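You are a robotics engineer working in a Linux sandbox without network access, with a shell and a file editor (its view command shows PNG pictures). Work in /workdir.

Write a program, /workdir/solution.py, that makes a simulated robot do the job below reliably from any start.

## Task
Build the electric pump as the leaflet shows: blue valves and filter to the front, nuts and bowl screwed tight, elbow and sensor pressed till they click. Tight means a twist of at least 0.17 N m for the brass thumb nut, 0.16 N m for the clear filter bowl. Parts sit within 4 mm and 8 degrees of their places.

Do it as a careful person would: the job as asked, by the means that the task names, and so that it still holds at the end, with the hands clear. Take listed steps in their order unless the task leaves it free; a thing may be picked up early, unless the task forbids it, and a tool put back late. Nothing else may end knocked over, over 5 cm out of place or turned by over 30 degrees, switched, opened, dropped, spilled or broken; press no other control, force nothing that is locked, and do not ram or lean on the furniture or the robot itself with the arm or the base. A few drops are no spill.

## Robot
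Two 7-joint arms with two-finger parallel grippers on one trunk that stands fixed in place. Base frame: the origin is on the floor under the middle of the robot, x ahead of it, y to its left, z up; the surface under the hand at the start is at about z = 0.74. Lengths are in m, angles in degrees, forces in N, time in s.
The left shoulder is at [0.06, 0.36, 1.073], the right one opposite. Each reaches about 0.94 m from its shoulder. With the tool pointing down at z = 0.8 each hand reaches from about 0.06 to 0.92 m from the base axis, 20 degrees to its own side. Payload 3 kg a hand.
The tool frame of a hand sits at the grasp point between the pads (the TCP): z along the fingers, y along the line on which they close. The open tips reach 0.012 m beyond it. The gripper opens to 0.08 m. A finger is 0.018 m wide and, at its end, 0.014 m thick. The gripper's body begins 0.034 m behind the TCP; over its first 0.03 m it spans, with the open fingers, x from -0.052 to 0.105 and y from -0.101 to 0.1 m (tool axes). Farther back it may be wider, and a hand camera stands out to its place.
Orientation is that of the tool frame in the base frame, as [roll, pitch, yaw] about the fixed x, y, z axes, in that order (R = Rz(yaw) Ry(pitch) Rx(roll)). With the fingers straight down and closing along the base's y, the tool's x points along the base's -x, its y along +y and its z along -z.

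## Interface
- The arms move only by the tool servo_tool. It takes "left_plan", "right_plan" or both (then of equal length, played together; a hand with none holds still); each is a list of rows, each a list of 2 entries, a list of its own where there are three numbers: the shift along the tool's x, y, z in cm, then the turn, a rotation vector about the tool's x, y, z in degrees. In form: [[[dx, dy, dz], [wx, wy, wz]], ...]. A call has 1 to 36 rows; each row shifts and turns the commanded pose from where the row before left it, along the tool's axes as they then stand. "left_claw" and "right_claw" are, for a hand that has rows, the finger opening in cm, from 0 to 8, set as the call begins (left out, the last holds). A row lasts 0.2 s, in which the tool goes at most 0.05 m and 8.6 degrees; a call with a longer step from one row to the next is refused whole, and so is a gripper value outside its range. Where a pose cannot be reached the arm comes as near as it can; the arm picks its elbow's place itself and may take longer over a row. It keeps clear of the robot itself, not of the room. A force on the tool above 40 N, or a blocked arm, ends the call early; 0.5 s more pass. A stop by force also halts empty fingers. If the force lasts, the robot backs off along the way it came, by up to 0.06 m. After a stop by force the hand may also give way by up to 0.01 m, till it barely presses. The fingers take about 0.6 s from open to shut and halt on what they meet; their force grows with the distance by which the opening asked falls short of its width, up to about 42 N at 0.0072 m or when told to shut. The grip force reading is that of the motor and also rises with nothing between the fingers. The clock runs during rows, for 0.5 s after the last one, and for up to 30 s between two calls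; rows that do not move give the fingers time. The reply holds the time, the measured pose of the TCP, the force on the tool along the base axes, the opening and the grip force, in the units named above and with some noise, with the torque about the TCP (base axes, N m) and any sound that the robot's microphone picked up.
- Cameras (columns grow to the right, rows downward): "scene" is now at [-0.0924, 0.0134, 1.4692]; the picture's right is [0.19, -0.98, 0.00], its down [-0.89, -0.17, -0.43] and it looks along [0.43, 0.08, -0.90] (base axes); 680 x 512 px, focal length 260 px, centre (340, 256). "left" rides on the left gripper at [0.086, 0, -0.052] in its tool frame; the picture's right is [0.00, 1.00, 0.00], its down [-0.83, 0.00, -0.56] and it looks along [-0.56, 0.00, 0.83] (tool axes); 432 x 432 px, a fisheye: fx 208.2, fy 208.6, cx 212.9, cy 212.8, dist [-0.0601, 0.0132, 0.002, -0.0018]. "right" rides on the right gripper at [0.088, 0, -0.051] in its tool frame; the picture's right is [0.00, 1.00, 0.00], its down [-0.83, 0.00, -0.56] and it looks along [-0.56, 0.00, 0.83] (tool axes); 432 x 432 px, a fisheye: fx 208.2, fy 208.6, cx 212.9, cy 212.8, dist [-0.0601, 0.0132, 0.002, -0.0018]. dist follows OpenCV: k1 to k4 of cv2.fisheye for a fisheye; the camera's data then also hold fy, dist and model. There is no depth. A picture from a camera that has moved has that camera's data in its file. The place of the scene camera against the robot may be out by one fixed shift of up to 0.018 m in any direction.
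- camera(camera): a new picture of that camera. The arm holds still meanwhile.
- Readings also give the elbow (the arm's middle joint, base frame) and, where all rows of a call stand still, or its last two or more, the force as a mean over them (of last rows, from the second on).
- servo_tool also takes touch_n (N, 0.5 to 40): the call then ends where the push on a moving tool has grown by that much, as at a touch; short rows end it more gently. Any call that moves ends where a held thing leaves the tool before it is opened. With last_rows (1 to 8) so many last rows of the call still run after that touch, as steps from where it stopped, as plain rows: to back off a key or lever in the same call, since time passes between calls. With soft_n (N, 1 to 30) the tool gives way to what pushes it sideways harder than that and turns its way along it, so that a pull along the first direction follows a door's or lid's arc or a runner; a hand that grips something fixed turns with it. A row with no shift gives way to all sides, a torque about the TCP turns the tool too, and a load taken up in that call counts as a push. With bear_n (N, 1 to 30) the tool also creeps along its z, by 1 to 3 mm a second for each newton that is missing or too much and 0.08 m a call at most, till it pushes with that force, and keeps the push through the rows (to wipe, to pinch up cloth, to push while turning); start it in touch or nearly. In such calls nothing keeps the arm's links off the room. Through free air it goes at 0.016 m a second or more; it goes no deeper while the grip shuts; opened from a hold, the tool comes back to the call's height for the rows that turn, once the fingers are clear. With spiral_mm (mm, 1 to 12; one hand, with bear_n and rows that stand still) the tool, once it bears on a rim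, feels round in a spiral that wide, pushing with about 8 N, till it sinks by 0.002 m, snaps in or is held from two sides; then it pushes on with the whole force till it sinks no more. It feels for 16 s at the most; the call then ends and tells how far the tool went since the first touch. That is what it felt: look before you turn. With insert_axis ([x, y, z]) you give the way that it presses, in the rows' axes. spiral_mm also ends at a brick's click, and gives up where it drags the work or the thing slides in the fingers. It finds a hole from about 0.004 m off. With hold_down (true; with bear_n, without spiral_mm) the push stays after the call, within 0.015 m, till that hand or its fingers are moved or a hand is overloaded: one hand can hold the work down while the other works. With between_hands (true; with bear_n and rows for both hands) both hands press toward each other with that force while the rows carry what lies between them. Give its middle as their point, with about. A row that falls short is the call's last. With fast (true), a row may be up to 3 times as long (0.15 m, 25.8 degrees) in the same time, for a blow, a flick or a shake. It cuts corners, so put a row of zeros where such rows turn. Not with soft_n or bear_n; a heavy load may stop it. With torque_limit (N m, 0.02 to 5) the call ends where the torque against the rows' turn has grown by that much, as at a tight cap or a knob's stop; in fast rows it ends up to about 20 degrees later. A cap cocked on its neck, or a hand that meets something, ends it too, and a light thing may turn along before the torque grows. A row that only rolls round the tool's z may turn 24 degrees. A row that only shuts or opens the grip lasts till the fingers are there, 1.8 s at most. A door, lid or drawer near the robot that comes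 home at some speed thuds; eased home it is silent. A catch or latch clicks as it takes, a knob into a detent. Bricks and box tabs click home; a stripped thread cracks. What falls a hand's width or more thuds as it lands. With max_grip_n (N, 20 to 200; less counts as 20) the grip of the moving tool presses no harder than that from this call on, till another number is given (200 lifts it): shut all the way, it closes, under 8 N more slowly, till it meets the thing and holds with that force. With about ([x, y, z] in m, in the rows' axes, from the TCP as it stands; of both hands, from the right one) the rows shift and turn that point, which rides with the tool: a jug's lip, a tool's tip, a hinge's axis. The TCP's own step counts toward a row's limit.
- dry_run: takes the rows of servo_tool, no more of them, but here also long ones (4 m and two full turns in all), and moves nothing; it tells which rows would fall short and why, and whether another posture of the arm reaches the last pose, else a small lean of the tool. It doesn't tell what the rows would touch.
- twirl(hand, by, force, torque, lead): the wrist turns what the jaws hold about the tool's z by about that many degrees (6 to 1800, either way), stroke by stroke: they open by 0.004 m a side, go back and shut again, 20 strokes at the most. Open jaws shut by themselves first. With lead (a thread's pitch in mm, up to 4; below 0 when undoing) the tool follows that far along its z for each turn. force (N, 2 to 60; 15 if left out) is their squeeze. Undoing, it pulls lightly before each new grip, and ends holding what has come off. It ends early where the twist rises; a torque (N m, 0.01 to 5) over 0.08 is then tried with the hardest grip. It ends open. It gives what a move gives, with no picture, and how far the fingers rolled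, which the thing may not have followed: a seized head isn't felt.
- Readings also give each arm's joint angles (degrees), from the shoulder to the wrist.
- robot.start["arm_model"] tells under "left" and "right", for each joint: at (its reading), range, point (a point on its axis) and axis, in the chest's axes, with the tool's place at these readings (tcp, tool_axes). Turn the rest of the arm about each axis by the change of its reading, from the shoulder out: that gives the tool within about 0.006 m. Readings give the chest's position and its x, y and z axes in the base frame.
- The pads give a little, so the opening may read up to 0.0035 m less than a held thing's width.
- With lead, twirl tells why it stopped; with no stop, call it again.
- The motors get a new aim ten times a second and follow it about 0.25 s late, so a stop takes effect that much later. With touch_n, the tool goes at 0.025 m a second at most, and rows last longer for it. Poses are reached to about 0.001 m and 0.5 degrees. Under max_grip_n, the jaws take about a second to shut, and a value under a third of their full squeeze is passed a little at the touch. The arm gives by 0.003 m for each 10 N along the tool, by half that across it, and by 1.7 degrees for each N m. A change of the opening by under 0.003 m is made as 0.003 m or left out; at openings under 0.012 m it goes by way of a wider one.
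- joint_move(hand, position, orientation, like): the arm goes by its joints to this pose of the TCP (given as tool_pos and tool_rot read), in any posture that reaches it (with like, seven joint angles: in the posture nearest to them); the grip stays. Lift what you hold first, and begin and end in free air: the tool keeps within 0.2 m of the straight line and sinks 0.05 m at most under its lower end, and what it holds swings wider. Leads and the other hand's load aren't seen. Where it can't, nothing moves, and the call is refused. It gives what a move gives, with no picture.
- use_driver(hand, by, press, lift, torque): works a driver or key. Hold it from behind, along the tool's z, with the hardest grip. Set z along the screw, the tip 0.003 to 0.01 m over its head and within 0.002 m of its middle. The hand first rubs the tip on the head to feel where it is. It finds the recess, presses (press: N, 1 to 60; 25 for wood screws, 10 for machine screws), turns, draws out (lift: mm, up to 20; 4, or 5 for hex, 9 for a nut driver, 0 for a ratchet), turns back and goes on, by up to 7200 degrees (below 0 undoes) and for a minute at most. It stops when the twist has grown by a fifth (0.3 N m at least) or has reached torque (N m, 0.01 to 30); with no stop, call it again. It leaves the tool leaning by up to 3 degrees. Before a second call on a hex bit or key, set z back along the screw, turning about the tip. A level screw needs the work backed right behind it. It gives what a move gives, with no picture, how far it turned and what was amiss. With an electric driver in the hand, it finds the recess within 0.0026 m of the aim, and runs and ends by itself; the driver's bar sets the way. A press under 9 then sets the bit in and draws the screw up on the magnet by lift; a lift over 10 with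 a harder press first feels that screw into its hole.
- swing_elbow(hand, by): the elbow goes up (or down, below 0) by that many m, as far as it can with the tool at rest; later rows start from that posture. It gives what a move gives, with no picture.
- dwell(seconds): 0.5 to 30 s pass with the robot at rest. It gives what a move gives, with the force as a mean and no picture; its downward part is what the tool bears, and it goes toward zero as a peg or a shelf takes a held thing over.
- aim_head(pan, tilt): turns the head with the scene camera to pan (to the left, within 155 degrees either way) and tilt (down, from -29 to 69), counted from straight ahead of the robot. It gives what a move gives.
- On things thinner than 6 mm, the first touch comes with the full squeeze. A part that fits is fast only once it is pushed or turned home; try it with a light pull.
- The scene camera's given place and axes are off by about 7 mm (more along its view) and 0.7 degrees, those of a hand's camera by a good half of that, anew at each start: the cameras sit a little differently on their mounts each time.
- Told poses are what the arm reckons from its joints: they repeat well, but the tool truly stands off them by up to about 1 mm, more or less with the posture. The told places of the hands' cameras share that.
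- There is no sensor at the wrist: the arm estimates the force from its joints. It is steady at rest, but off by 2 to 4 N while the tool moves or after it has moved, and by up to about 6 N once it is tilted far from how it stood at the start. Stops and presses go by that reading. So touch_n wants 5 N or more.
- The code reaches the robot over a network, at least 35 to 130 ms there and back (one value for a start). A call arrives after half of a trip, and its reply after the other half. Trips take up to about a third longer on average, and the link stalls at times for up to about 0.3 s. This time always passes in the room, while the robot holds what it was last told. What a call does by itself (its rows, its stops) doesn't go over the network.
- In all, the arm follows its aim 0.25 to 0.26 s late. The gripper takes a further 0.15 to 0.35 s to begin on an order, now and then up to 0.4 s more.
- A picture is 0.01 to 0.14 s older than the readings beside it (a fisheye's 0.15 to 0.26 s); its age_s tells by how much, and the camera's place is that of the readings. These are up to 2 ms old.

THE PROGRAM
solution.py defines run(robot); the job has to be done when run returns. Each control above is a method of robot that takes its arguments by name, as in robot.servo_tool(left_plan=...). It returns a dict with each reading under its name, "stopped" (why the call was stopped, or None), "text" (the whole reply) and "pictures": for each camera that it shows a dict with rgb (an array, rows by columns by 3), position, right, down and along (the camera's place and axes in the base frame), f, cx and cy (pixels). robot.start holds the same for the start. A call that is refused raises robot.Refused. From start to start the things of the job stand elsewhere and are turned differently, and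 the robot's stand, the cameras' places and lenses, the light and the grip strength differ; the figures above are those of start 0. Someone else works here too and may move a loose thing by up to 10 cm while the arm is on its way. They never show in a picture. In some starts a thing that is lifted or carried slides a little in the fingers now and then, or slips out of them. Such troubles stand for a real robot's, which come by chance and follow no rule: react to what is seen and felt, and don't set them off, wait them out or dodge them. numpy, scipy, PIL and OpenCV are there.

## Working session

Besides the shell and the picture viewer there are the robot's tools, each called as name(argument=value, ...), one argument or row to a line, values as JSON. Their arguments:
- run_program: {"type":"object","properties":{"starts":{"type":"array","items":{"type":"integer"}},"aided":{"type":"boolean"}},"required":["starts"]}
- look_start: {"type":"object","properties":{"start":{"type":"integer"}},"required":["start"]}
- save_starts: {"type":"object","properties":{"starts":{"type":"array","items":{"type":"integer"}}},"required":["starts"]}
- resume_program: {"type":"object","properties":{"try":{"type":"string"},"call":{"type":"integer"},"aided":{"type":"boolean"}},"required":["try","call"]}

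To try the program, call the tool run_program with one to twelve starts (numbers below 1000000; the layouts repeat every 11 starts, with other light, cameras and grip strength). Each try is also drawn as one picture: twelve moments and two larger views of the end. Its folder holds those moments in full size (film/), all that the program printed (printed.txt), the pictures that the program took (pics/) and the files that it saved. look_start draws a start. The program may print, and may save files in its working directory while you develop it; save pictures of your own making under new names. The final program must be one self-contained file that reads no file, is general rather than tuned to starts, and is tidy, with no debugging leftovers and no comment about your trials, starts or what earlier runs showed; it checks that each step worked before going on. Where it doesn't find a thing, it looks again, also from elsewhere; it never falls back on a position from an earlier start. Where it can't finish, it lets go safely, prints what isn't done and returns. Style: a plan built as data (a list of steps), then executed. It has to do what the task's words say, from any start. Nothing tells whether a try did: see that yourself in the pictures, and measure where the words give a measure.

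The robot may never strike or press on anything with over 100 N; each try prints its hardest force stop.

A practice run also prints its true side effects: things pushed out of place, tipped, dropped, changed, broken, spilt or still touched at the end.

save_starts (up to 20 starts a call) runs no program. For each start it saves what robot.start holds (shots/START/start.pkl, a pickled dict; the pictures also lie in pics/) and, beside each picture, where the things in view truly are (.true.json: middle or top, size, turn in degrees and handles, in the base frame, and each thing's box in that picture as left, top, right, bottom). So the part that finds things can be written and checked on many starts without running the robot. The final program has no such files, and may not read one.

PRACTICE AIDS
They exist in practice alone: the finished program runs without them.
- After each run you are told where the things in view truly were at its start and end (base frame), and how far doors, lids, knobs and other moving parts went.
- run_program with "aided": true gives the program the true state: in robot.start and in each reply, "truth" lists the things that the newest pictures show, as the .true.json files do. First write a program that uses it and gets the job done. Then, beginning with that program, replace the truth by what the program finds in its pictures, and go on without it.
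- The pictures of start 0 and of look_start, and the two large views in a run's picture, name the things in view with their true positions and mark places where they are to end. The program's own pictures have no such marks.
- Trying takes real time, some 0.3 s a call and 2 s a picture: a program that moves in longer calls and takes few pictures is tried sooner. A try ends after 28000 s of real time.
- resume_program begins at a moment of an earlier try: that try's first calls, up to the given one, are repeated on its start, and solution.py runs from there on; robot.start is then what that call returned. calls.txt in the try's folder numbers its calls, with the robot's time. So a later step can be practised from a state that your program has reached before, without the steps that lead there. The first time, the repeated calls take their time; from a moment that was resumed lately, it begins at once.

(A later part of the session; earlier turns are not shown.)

View /workdir/runs/021_start433/film.png

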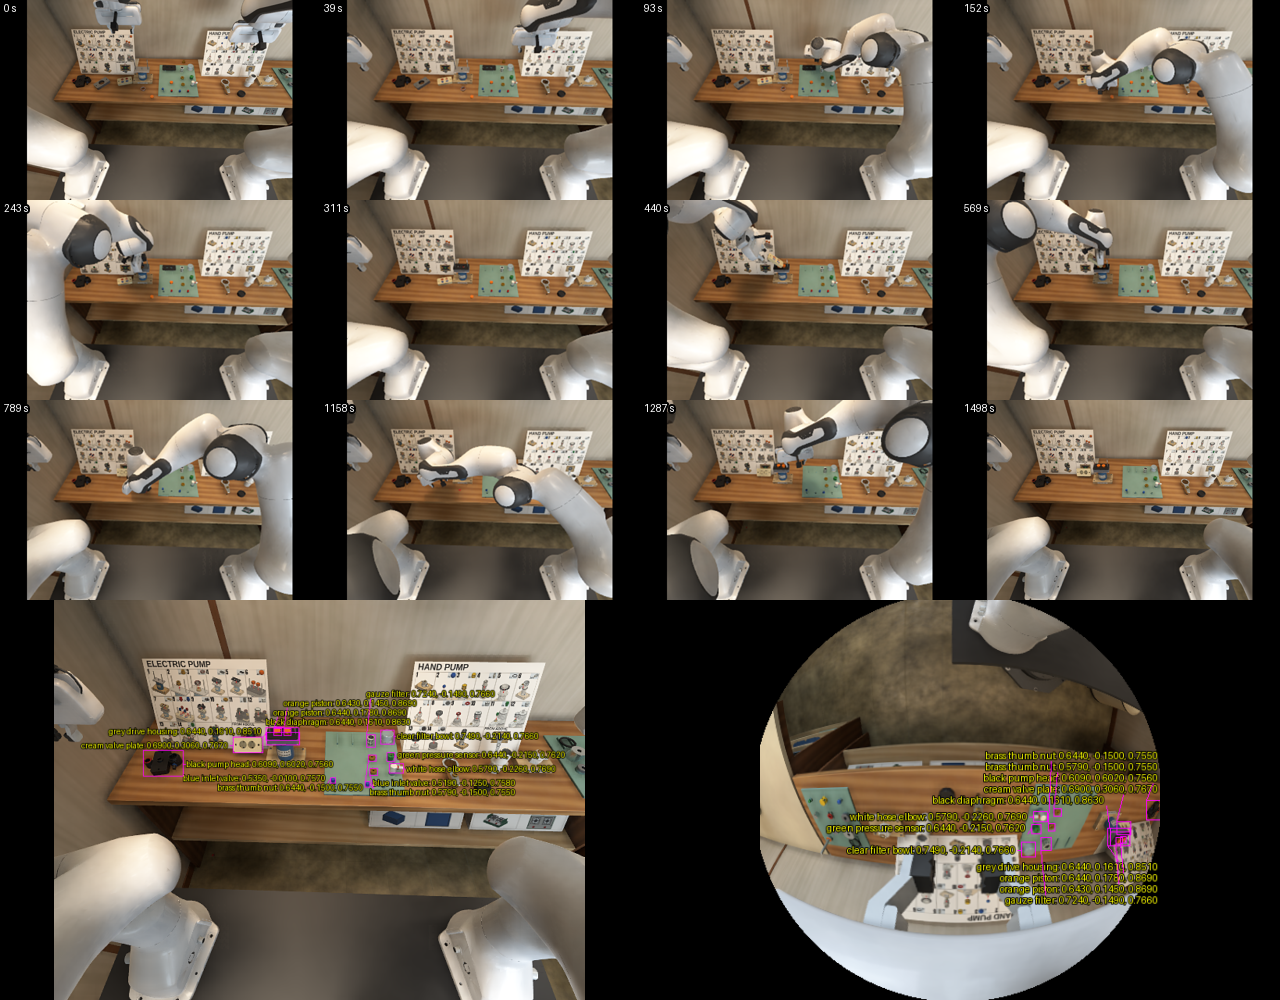

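```bash
cd /workdir; ls; wc -l src/*.py
```

```text
build.py
dev
pics
runs
shots
solution.py
src
src_v1
start0
   253 src/a_geometry.py
   156 src/b_models.py
   267 src/c_vision.py
   180 src/c_vision2.py
   121 src/d_room.py
   166 src/e_arm.py
   196 src/f_grasp.py
   153 src/g_bench.py
   207 src/h_plan.py
   553 src/i_job.py
  2252 total
```

```bash
cd /workdir; cat src/i_job.py
```

```text
# ---------------------------------------------------------------- doing the job

# Places of the tool from which to look: x and y in the pump's frame, height over the table, yaw, opening.
HIGH_VIEWS = {"left": [(-60, -40, 310, 15, 80), (60, -20, 310, 30, 40)],
              "right": [(380, -80, 310, 0, 80), (280, -60, 310, 20, 40)]}
BENCH_VIEWS = {"left": [(-380, -80, 225, 0, 25), (-230, -80, 225, 0, 80), (-80, -70, 225, -15, 50), (30, 40, 235, -20, 25)],
               "right": [(380, -90, 225, 10, 50), (230, -90, 225, 0, 25), (100, -70, 225, 15, 80),
                         (140, 60, 225, 35, 50), (290, 50, 225, 10, 25)]}
STAND_VIEWS = [(0, 0, 225, -100, 80), (0, 0, 225, 80, 80)]
# Where to begin the search: for the stand from the mat, for each arm's leaflet from the stand.
STAND_NEAR, LEAFLET_NEAR = (-240, -20, STAND_HEIGHT), {"left": (-279, 56, -STAND_HEIGHT), "right": (640, 50, -STAND_HEIGHT)}
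PARKED = {"left": shift(300, 480, 1150) @ DOWN, "right": shift(300, -480, 1150) @ DOWN}
# The force of a touch; how high a part may stay over its seat; how far it may be turned there, and be twisted at a time.
TOUCH, SEATED, ALIGNED, TWIST = 6, 2.5, 4, 24
ATTEMPTS = 40


class Hopeless(Exception):
    """There is nothing left to try."""


@dataclass
class Load:
    """A part in a hand: its pose in the tool's frame, the opening with which it was taken and where it is to go."""
    arm: Arm
    kind: Kind
    held: np.ndarray
    opening: float
    transfer: Transfer
    setbacks: int = 0

    @property
    def points(self):
        return np.vstack([hand(self.opening), apply(self.held, self.kind.shape.skin[:, :3])])


class Job:
    """Carries out the steps, looking and feeling as it goes."""

    def __init__(self, robot):
        self.robot = robot
        self.arms = [Arm(robot, name) for name in PARKED]
        self.bench = self.load = self.aim = None

    # ------------------------------------------------------------ getting about

    def park(self, arm):
        if distance(arm.tool, PARKED[arm.name]) > 20:
            self.steer(arm, PARKED[arm.name])

    def travel(self, arm, goal, **options):
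        self.park(next(other for other in self.arms if other is not arm))
        self.steer(arm, goal, **options)

    def steer(self, arm, goal, opening=None):
        sag = arm.posture(arm.tool).elbow[2] - arm.elbow[2]
        if sag > 60 and arm.slack(arm.tool) > 15:
            with contextlib.suppress(self.robot.Refused):
                arm.read(self.robot.swing_elbow(hand=arm.name, by=sag / 1000))
        loaded = self.load and self.load.arm is arm
        points = self.load.points if loaded else hand(arm.opening, opening or arm.opening)
        terrain = self.bench.terrain()
        way = arm.route(goal, terrain, points)
        if way is None and arm.route(PARKED[arm.name], terrain, points) is None:
            self.check_load(arm.move(shift(-40, 0, 30) @ arm.tool, 3, touch_n=TOUCH + 2))
            way = arm.route(goal, terrain, points)
        if way is None:
            raise Trouble("there is no free way for the hand")
        stopped = arm.follow(way, opening=opening)
        if loaded:
            self.check_load(stopped)
        if stopped or distance(arm.tool, goal) > 12:
            raise Trouble(f"the hand did not arrive: {stopped}")

    def sink(self, arm, height, step=2):
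        """Lowers the tool gently to the height; tells whether it touched something."""
        stopped = arm.move(raised(arm.tool, height - arm.tool[2, 3]), step, touch_n=TOUCH)
        self.check_load(stopped)
        return bool(stopped)

    def rise(self, arm, height, **options):
        """Lifts the tool, slowly at first."""
        goal = arm.above(arm.tool, height)
        ease = raised(arm.tool, min(20, goal[2, 3] - arm.tool[2, 3]))
        return arm.follow(arm.between(arm.tool, ease, 5) + arm.between(ease, goal, 15), **options)

    # ------------------------------------------------------------ looking

    def tour(self, arm, views):
        """Pictures from the places, or from as near to them as the arm comes."""
        pictures = []
        for x, y, height, yaw, opening in views:
            goal = shift(apply(self.bench.pump, (x, y, height - STAND_HEIGHT))) @ turn(Z, yaw) @ DOWN
            inward = unit((arm.shoulder + 520 * X - goal[:3, 3]) * (1, 1, 0))
            goals = np.array([shift(inward * pull) @ goal for pull in range(0, 240, 15)])
            goals = goals[arm.slack(goals) > 8]
            if len(goals):
                with contextlib.suppress(Trouble):
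                    self.travel(arm, goals[0], opening=opening)
                    pictures.append(arm.look())
        return pictures

    def look_aside(self, arm, tool, opening=None):
        """A picture, in a list, from a little to one side of the tool's pose."""
        across = unit(np.cross(tool[:3, 1], Z))
        for ahead, aside in itertools.product((45, 0, -45), (50, -50)):
            goal = shift(ahead * across + aside * tool[:3, 1] + 15 * Z) @ tool
            if arm.slack(goal) > 3 and self.bench.terrain().room(hand(opening or arm.opening), goal) >= 8:
                with contextlib.suppress(Trouble):
                    self.travel(arm, goal, opening=opening)
                    return [arm.look()]
        return []

    def find_bench(self):
        """Finds the mat with the head's camera."""
        mat = find_mat(Picture(self.robot.start["pictures"]["scene"], Eye()))
        for pan, tilt in itertools.product((0, -25, 25), (60, 45)):
            if mat is None:
                for arm in self.arms:
                    arm.move(PARKED[arm.name])
                self.robot.aim_head(pan=pan, tilt=tilt)
                mat = find_mat(Picture(self.robot.camera(camera="scene")["pictures"]["scene"], Eye()))
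        if mat is None:
            raise Hopeless("the mat with the parts is not to be seen")
        self.bench = Bench(mat @ shift(STAND_NEAR), mat, [step.kind for step in PLAN])

    def find_stand(self, arm):
        """Finds the motor stand, looking along the bench for it if need be."""
        bench = self.bench
        for aside in (0, -120, 120, -240):
            bench.pump = bench.mat @ shift(STAND_NEAR) @ shift(aside, 0, 0)
            pictures = self.first_look(arm)
            score, bench.pump = locate(pictures, STAND, bench.pump, 110, range(-12, 13, 4))
            if score > FAIR:
                return pictures
        raise Hopeless("the motor stand is not to be seen")

    def first_look(self, arm):
        pictures = self.tour(arm, HIGH_VIEWS[arm.name])
        if not pictures:
            raise Hopeless(f"the {arm.name} hand cannot get over the bench")
        find_pads(pictures)
        learn_cast(pictures, self.bench.mat)
        return pictures

    def survey(self):
        """Looks over the bench, learns how the hands' cameras sit and finds the parts."""
        self.find_bench()
        bench, (left, right), pictures = self.bench, self.arms, {}
        for arm in self.arms:
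            views = self.find_stand(arm) if arm is left else self.first_look(arm)
            screens = [(STAND, bench.pump)]
            bench.leaflets.append(locate(views, LEAFLET, bench.pump @ shift(LEAFLET_NEAR[arm.name]), 90, range(-18, 19, 3), screens)[1])
            pictures[arm] = views + self.tour(arm, BENCH_VIEWS[arm.name] + STAND_VIEWS * (arm is left))
        bench.mat = locate(pictures[right][:2], MAT, bench.mat, 45, range(-6, 7, 2), screens)[1]
        bench.pump, bench.mat = calibrate(pictures[left] + pictures[right], bench.pump, bench.mat)
        bench.mat_home = bench.mat
        for views in pictures.values():
            learn_cast(views, bench.mat)
        bench.update(pictures[left] + pictures[right])

    def look_round(self, arm, place):
        """Looks for missing parts round a place."""
        x, y, _ = apply(inverse(self.bench.pump), place)
        views = [(x + dx, np.clip(y + dy, -200, 70), 215, yaw, 60) for dx, dy, yaw in ((-60, -60, -15), (60, -60, 15), (0, 50, 0))]
        self.bench.update(self.tour(arm, views), place, 260)

    def search(self, kind):
        """Looks over the whole bench for a missing part, from other places each time."""
        for dx, dy, spin in ((0, 0, 0), (-60, -40, 30), (60, 30, -30)):
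            for arm in sorted(self.arms, key=lambda arm: -distance(arm.tool, PARKED[arm.name])):
                views = [(x + dx, y + dy, height - 15, yaw + spin, opening) for x, y, height, yaw, opening in BENCH_VIEWS[arm.name]]
                pictures = self.tour(arm, views)
                self.bench.update(pictures, np.mean([p.camera[:3, 3] for p in pictures] or [arm.shoulder], axis=0), 450)
                if any(part.kind is kind for part in self.bench.loose):
                    return True
            self.bench.refuted.clear()
        return False

    # ------------------------------------------------------------ taking and setting down

    def fetch(self, step):
        """Takes a part for the step, or does what has to be done before one can be taken."""
        bench = self.bench
        if not any(part.kind is step.kind for part in bench.loose) and not self.search(step.kind):
            raise Hopeless(f"no {step.kind.name} is to be found")
        part, move = choose(bench, self.arms, step)
        if move is None:
            bench.loose.remove(part)
            raise Trouble(f"there is no way to take the {part.kind.name}")
        if part is None:
            self.slide_mat(move)
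        elif isinstance(move, Slide):
            self.slide(part, move)
        else:
            self.grasp(part, move)
            self.check_load(self.rise(move.arm, 25))

    def approach(self, arm, part, tool, opening):
        """Brings the hand over the tool's pose and looks closely at the part and its neighbours."""
        bench, hover, place = self.bench, arm.above(tool, HOVER), part.centre
        self.aim = arm, tool
        pictures = self.look_aside(arm, hover, opening)
        self.travel(arm, hover, opening=opening)
        pictures.append(arm.look())
        bench.review(pictures, part, closely=True)
        bench.update(pictures, place, 170, done=part)
        if part not in bench.loose:
            if not any(other.kind is part.kind for other in bench.loose):
                self.look_round(arm, place)
            raise Trouble(f"the {part.kind.name} is no longer there")

    def recheck(self, arm, part, planned, tool, *openings):
        """Makes sure that the tool's pose, as the close look has it, is still much like the planned one and has room."""
        if (distance(tool, planned) > 10 or swerve(tool, planned) > 8 or arm.slack(tool) < -2
                or self.bench.terrain(part).hits(hand(*openings), tool)):
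            raise Trouble(f"the {part.kind.name} lies otherwise than it seemed")

    def descend(self, arm, part, tool, beyond=0):
        """Lowers the empty hand to the tool's pose at the part; to be sure of the ground, it may feel for it beyond."""
        part.views = []
        arm.move(raised(tool, arm.tool[2, 3] - tool[2, 3]), 5)
        for height, pace in ((18, 4), (-beyond, 2), (0, 2)):
            if arm.tool[2, 3] > tool[2, 3] + height + 1.5:
                arm.move(raised(tool, height), pace, touch_n=TOUCH + 1)
        if arm.tool[2, 3] > tool[2, 3] + SEATED:
            self.rise(arm, HOVER)
            raise Trouble(f"the fingers met something on their way to the {part.kind.name}")

    def drag(self, arm, way, force):
        row = row_between(arm.tool, shift(way / (ROWS_PER_CALL - 6)) @ arm.tool)
        arm.bear([STILL] * 6 + [row] * (ROWS_PER_CALL - 6), force)
        self.rise(arm, HOVER)

    def slide(self, part, slide):
        arm, place = slide.arm, part.centre
        self.approach(arm, part, slide.tool, WIDEST)
        tool = shift(part.centre - place) @ slide.tool
        self.recheck(arm, part, slide.tool, tool, WIDEST)
        self.descend(arm, part, tool, beyond=4)
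        self.drag(arm, slide.way, 5)
        pose = slid(part, slide.way, self.bench.terrain(part))
        part.pose = shift(slide.way) @ part.pose if pose is None else pose
        if self.bench.on_mat(part):
            self.follow_mat(arm, slide.way)

    def slide_mat(self, slide):
        arm, height = slide.arm, slide.tool[2, 3]
        self.travel(arm, arm.above(slide.tool, HOVER), opening=0)
        self.sink(arm, height + 12, 4) or self.sink(arm, height - 5, 1.5)
        if arm.tool[2, 3] > height + 4:
            self.look_round(arm, slide.tool[:3, 3])
            raise Trouble("the fingers met something on their way to the mat")
        self.drag(arm, slide.way, 12)
        self.follow_mat(arm, slide.way)

    def follow_mat(self, arm, way):
        """Sees where the mat is after it may have been drawn along the way."""
        bench = self.bench
        x, y, _ = apply(inverse(bench.pump), bench.mat[:3, 3])
        pictures = self.tour(arm, [(x, y - 90, 290, 0, 80), (x, y - 40, 290, 30, 80)])
        if pictures:
            reach, screens = np.linalg.norm(way) / 2 + 15, [(STAND, bench.pump)]
            self.bench = bench.with_mat(locate(pictures, MAT, shift(way / 2) @ bench.mat, reach, range(-12, 13, 3), screens)[1])

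    def put_back_mat(self):
        for _ in range(4):
            way = (self.bench.mat_home - self.bench.mat)[:3, 3]
            slide = np.linalg.norm(way) > 15 and choose_mat_slide(self.bench, self.arms, way)
            if slide:
                with contextlib.suppress(Trouble, self.robot.Refused):
                    self.slide_mat(slide)

    def grasp(self, part, transfer):
        arm, planned, terrain = transfer.arm, transfer.start @ transfer.grip, self.bench.terrain(part)
        room = min(2, terrain.room(fingers(transfer.width + TAKING_GAP), planned))
        gap = next((g for g in (18, 14, 10) if terrain.room(fingers(transfer.width + g), planned) >= room), TAKING_GAP)
        opening = min(transfer.width + gap, WIDEST)
        self.approach(arm, part, planned, opening)
        start = nearest_likeness(part.kind, part.pose, transfer.start)
        tool = start @ transfer.grip
        thin = apply(start, part.kind.shape.corners)[:, 2].max() < terrain.height(apply(tool, fingers(opening))).min() + 6.5
        self.recheck(arm, part, planned, tool, transfer.width, opening)
        self.descend(arm, part, tool, beyond=3 * thin)
        self.shut(part, start, transfer)

    def shut(self, part, pose, transfer):
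        """Shuts the fingers on the part, which has this pose."""
        arm, opening = transfer.arm, transfer.arm.opening
        arm.servo([STILL], opening=0)
        if not -4 < arm.opening - transfer.width < 2:
            arm.servo([STILL], opening=opening)
            self.rise(arm, HOVER)
            part.misses += 1
            if part.misses > 1:
                self.bench.forget(part)
            raise Trouble(f"the fingers missed the {part.kind.name}")
        held = inverse(arm.tool) @ pose
        held[1, 3] = inverse(transfer.grip)[1, 3]
        self.bench.loose.remove(part)
        self.load = Load(arm, part.kind, held, arm.opening, transfer)

    def check_load(self, stopped=None):
        """Makes sure that the part is still in the fingers; if not, looks for it."""
        load = self.load
        if load and ("left the tool" in (stopped or "") or load.arm.opening < load.opening - 5):
            self.load, place = None, load.arm.tool[:3, 3]
            self.bench.refuted.clear()
            self.rise(load.arm, HOVER)
            self.look_round(load.arm, place)
            raise Trouble(f"the {load.kind.name} slipped out of the fingers")

    def bring(self, height):
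        """Carries the part to so high over its goal, sees how it is held and returns the tool's pose at the goal."""
        load, arm, end = self.load, self.load.arm, self.load.transfer.end
        self.aim = arm, end @ inverse(load.held)
        self.travel(arm, arm.above(end @ inverse(load.held), height))
        load.held = see_held(arm.look(), load.kind, load.held)
        tool = end @ inverse(load.held)
        if arm.slack(tool) < -2 or self.bench.terrain().hits(hand(load.opening + LEAVING_GAP), raised(tool, 3)):
            load.transfer = None
            raise Trouble(f"the {load.kind.name} has turned in the fingers")
        self.check_load(arm.move(raised(tool, max(arm.tool[2, 3] - tool[2, 3], height - 8)), 5))
        return tool

    def release(self):
        """Opens the fingers, lifts the hand and returns the part, which is loose again."""
        load, self.load = self.load, None
        part = Part(load.kind, load.arm.tool @ load.held)
        self.bench.loose.append(part)
        load.arm.servo([STILL] * 2, opening=max(load.arm.opening, load.opening + LEAVING_GAP + 1.5))
        self.rise(load.arm, HOVER)
        return part

    def find_rest(self):
        """Chooses where to set the part down with the grip that the hand has on it."""
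        load, terrain = self.load, self.bench.terrain()
        grips = Grips(inverse(load.held)[None], np.array([load.opening + 1]), np.zeros(1))
        for poses in way_stations(self.bench, terrain, load.kind, [load.arm]):
            cost, end = Station(load.arm, grips, np.vstack([likenesses(load.kind, p) for p in poses]), terrain).best(0)
            if end is not None:
                return Transfer(cost, load.arm, grips.poses[0], grips.widths[0], None, end)
        pose = load.arm.tool @ load.held
        low = raised(pose, -apply(load.arm.tool, load.points)[:, 2].min())
        place = next(self.bench.spots(terrain, load.kind, [load.arm], 1))
        return Transfer(0, load.arm, grips.poses[0], grips.widths[0], None, shift(place - (*pose[:2, 3], 0)) @ low)

    def set_down(self):
        load = self.load
        load.transfer = load.transfer or self.find_rest()
        tool = self.bring(HOVER)
        self.sink(load.arm, tool[2, 3] + 12, 4) or self.sink(load.arm, tool[2, 3] - 8, 1.5)
        self.release()

    # ------------------------------------------------------------ fitting

    def seat(self, step):
        return self.bench.pump @ shift(step.seat)

    def feel(self, arm, radius):
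        """Bears down lightly and feels round for the hole; tells whether the part is caught in it."""
        stopped = arm.bear([STILL] * 2, 10, spiral_mm=radius)
        self.check_load(stopped)
        return "two sides" in (stopped or "")

    def insert(self, step):
        """Lowers the part into its seat, feeling for the way in wherever it stays too high."""
        load, arm, centre = self.load, self.load.arm, step.kind.shape.centre
        drop = round(apply(load.transfer.end, centre)[2] - apply(self.seat(step), centre)[2], 1)
        sure = -np.inf if step.thread else drop + min(SEATED, step.entry - 3.5)
        for radius in (4, 6, 8):
            tool = self.bring(step.entry - drop + 18)
            home, caught = tool[2, 3] - drop, False
            self.check_load(arm.move(raised(tool, step.entry - drop + 3), 3, touch_n=TOUCH))
            touched = arm.move(raised(tool, 0 if drop else -8), 2, touch_n=TOUCH)
            self.check_load(touched)
            for _ in range(3):
                height = arm.tool[2, 3] - home
                if not touched or height < sure:
                    break
                caught = self.feel(arm, radius)
                if not drop + SEATED < arm.tool[2, 3] - home < height - 1:
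                    break
                touched = self.sink(arm, home + (drop or -8))
            if arm.tool[2, 3] - home < step.entry + (1 if caught else -SEATED):
                return
            self.check_load(self.rise(arm, 12))
        load.transfer = None
        raise Trouble(f"the {step.kind.name} does not find its way in")

    def screw(self, step):
        """Turns the part down till it is tight; takes it off again if the thread does not run."""
        arm, thread, rolled = self.load.arm, step.thread, 0
        turns = 360 * thread.length / thread.pitch
        while rolled < 1.7 * turns:
            reply = arm.read(self.robot.twirl(hand=arm.name, by=min(1800, 1.7 * turns), force=30, torque=thread.torque, lead=thread.pitch))
            rolled += max(reply["fingers rolled"], 100)
            if "twist" in (reply["stopped"] or ""):
                if rolled > 0.6 * turns:
                    return
                break
        arm.read(self.robot.twirl(hand=arm.name, by=-min(1800, rolled + 180), force=30, lead=-thread.pitch))
        arm.servo([STILL], opening=0)
        self.check_load(self.rise(arm, 25, touch_n=15))
        raise Trouble(f"the thread of the {step.kind.name} does not run")

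    def press(self, step):
        """Presses the part till it clicks, or till a light pull shows that it is fast."""
        arm = self.load.arm
        for force in (20, 30):
            if not arm.latched:
                arm.bear([STILL] * 8, force)
        if not arm.latched:
            arm.move(raised(arm.tool, -12), 0.5, touch_n=36)
        if not arm.latched:
            arm.bear([STILL] * 8, 1)
            if not arm.move(raised(arm.tool, 8), 1, touch_n=12):
                raise Trouble(f"the {step.kind.name} does not click")
            arm.bear([STILL] * 8, 20)
            arm.latched = True

    def inspect(self, arm, part, step):
        """How the part sits after the hand has let go of it: in its seat, unless it is clearly seen higher up."""
        kind, seat = step.kind, self.seat(step)
        views, screens = [arm.look()] + self.look_aside(arm, arm.tool), self.bench.screens(seat[:3, 3], part)
        spins = range(0, 360 // kind.turns, 10) if step.click else [0]
        lifts = np.vstack([square(1, 1) + Z * height for height in np.arange(4.5, step.entry + 3, 1.5)])
        _, low = max((scan(views, kind.shape, seat @ turn(Z, spin), square(1, 1), screens) for spin in spins), key=lambda r: r[0])
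        seated, high = (settle(views, kind, pose, screens) for pose in (low, scan(views, kind.shape, low, lifts, screens)[1]))
        return high if high.merit > seated.merit + 0.08 else seated

    def confirm(self, arm, part, seen, step):
        """Makes sure that the part is in its seat; if it does not show well there, that it is not somewhere near instead."""
        bench, offset = self.bench, seen.pose[:3, 3] - self.seat(step)[:3, 3]
        if seen.score < step.shows:
            bench.forget(part)
            self.look_round(arm, part.centre)
            if seen.score < HOPELESS - 0.05 or not bench.missing()[step.kind]:
                raise Trouble(f"the {step.kind.name} did not stay in its seat")
            bench.loose.append(part)
        elif seen.score > FAIR and np.linalg.norm(offset) > 4:
            part.pose = seen.pose
            raise Trouble(f"the {step.kind.name} does not sit right")

    def click_in(self, step):
        """Presses the part home, but not before it is seen to point the right way: it can hardly be turned afterwards."""
        arm, transfer, seat, tool = self.load.arm, self.load.transfer, self.seat(step), self.load.arm.tool
        for may_twist in [True] * 4 + [False] * 3:
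            part = self.release()
            seen = self.inspect(arm, part, step)
            if not arm.latched:
                self.confirm(arm, part, seen, step)
            part.pose = nearest_likeness(step.kind, seen.pose, transfer.end)
            error = heading((inverse(transfer.end) @ part.pose)[:3, 0])
            if abs(error) > TWIST and not arm.latched:
                raise Trouble(f"the {step.kind.name} points the wrong way")
            twist = np.clip(error, -TWIST, TWIST) if may_twist and abs(error) > ALIGNED else 0
            if arm.latched and not twist:
                return
            way = [seat @ turn(Z, twist * t) @ inverse(seat) @ tool for t in np.linspace(0.5, -0.5, 11)]
            self.travel(arm, arm.above(way[0], HOVER))
            self.descend(arm, part, way[0])
            self.shut(part, part.pose, transfer)
            if twist:
                arm.follow(way[1:], torque_limit=0.8)
            else:
                self.press(step)
        raise Trouble(f"the {step.kind.name} does not stay clicked in")

    def fit(self, step):
        """Fits the part that the hand holds, makes sure that it sits and returns it."""
        arm, seat = self.load.arm, self.seat(step)
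        arm.latched = False
        self.insert(step)
        if step.click:
            try:
                self.click_in(step)
            except Trouble:
                if self.load or not arm.latched:
                    raise
            part = next(p for p in self.bench.loose if p.kind is step.kind)
        elif step.thread:
            self.screw(step)
            part, seat = self.release(), raised(seat, -step.thread.length)
        else:
            part = self.release()
            self.confirm(arm, part, self.inspect(arm, part, step), step)
        part.pose = seat
        return part

    # ------------------------------------------------------------ step by step

    def carry_out(self, step):
        for arm in self.arms:
            arm.setbacks.clear()
        for _ in range(ATTEMPTS):
            goal, self.aim = self.load and self.load.transfer and self.load.transfer.step, None
            try:
                if self.load is None:
                    self.fetch(step)
                elif goal is None:
                    self.set_down()
                elif goal is step:
                    return self.bench.build_in(self.fit(step))
                else:
                    self.fit(goal)
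            except (Trouble, self.robot.Refused) as trouble:
                print(f"{step.name}: {trouble}")
                self.note_setback()
        raise Hopeless("too many setbacks")

    def note_setback(self):
        """Sees to it that what has gone wrong is not tried the same way for ever."""
        if self.aim:
            arm, tool = self.aim
            arm.setbacks.append(tool)
        if self.load:
            self.load.setbacks += 1
            if self.load.setbacks > 1:
                self.load.transfer = None

    def withdraw(self):
        """Sets down what is still held, puts the mat back and takes the hands away."""
        for _ in range(3):
            with contextlib.suppress(Trouble, self.robot.Refused):
                if self.load:
                    self.load.transfer = None
                    self.set_down()
        with contextlib.suppress(Trouble, self.robot.Refused):
            if self.load:
                self.sink(self.load.arm, self.bench.pump[2, 3] - STAND_HEIGHT)
                self.release()
        if self.bench:
            self.put_back_mat()
            for arm in self.arms * 2:
                with contextlib.suppress(Trouble, self.robot.Refused):
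                    self.park(arm)


def run(robot):
    job, steps = Job(robot), collections.deque(PLAN)
    try:
        job.survey()
        while steps:
            job.carry_out(steps[0])
            steps.popleft()
    except Exception as reason:
        print(f"Stopped: {reason}.  Not done: {'; '.join(step.name for step in steps)}.")
    else:
        print("The pump is built.")
    job.withdraw()
```

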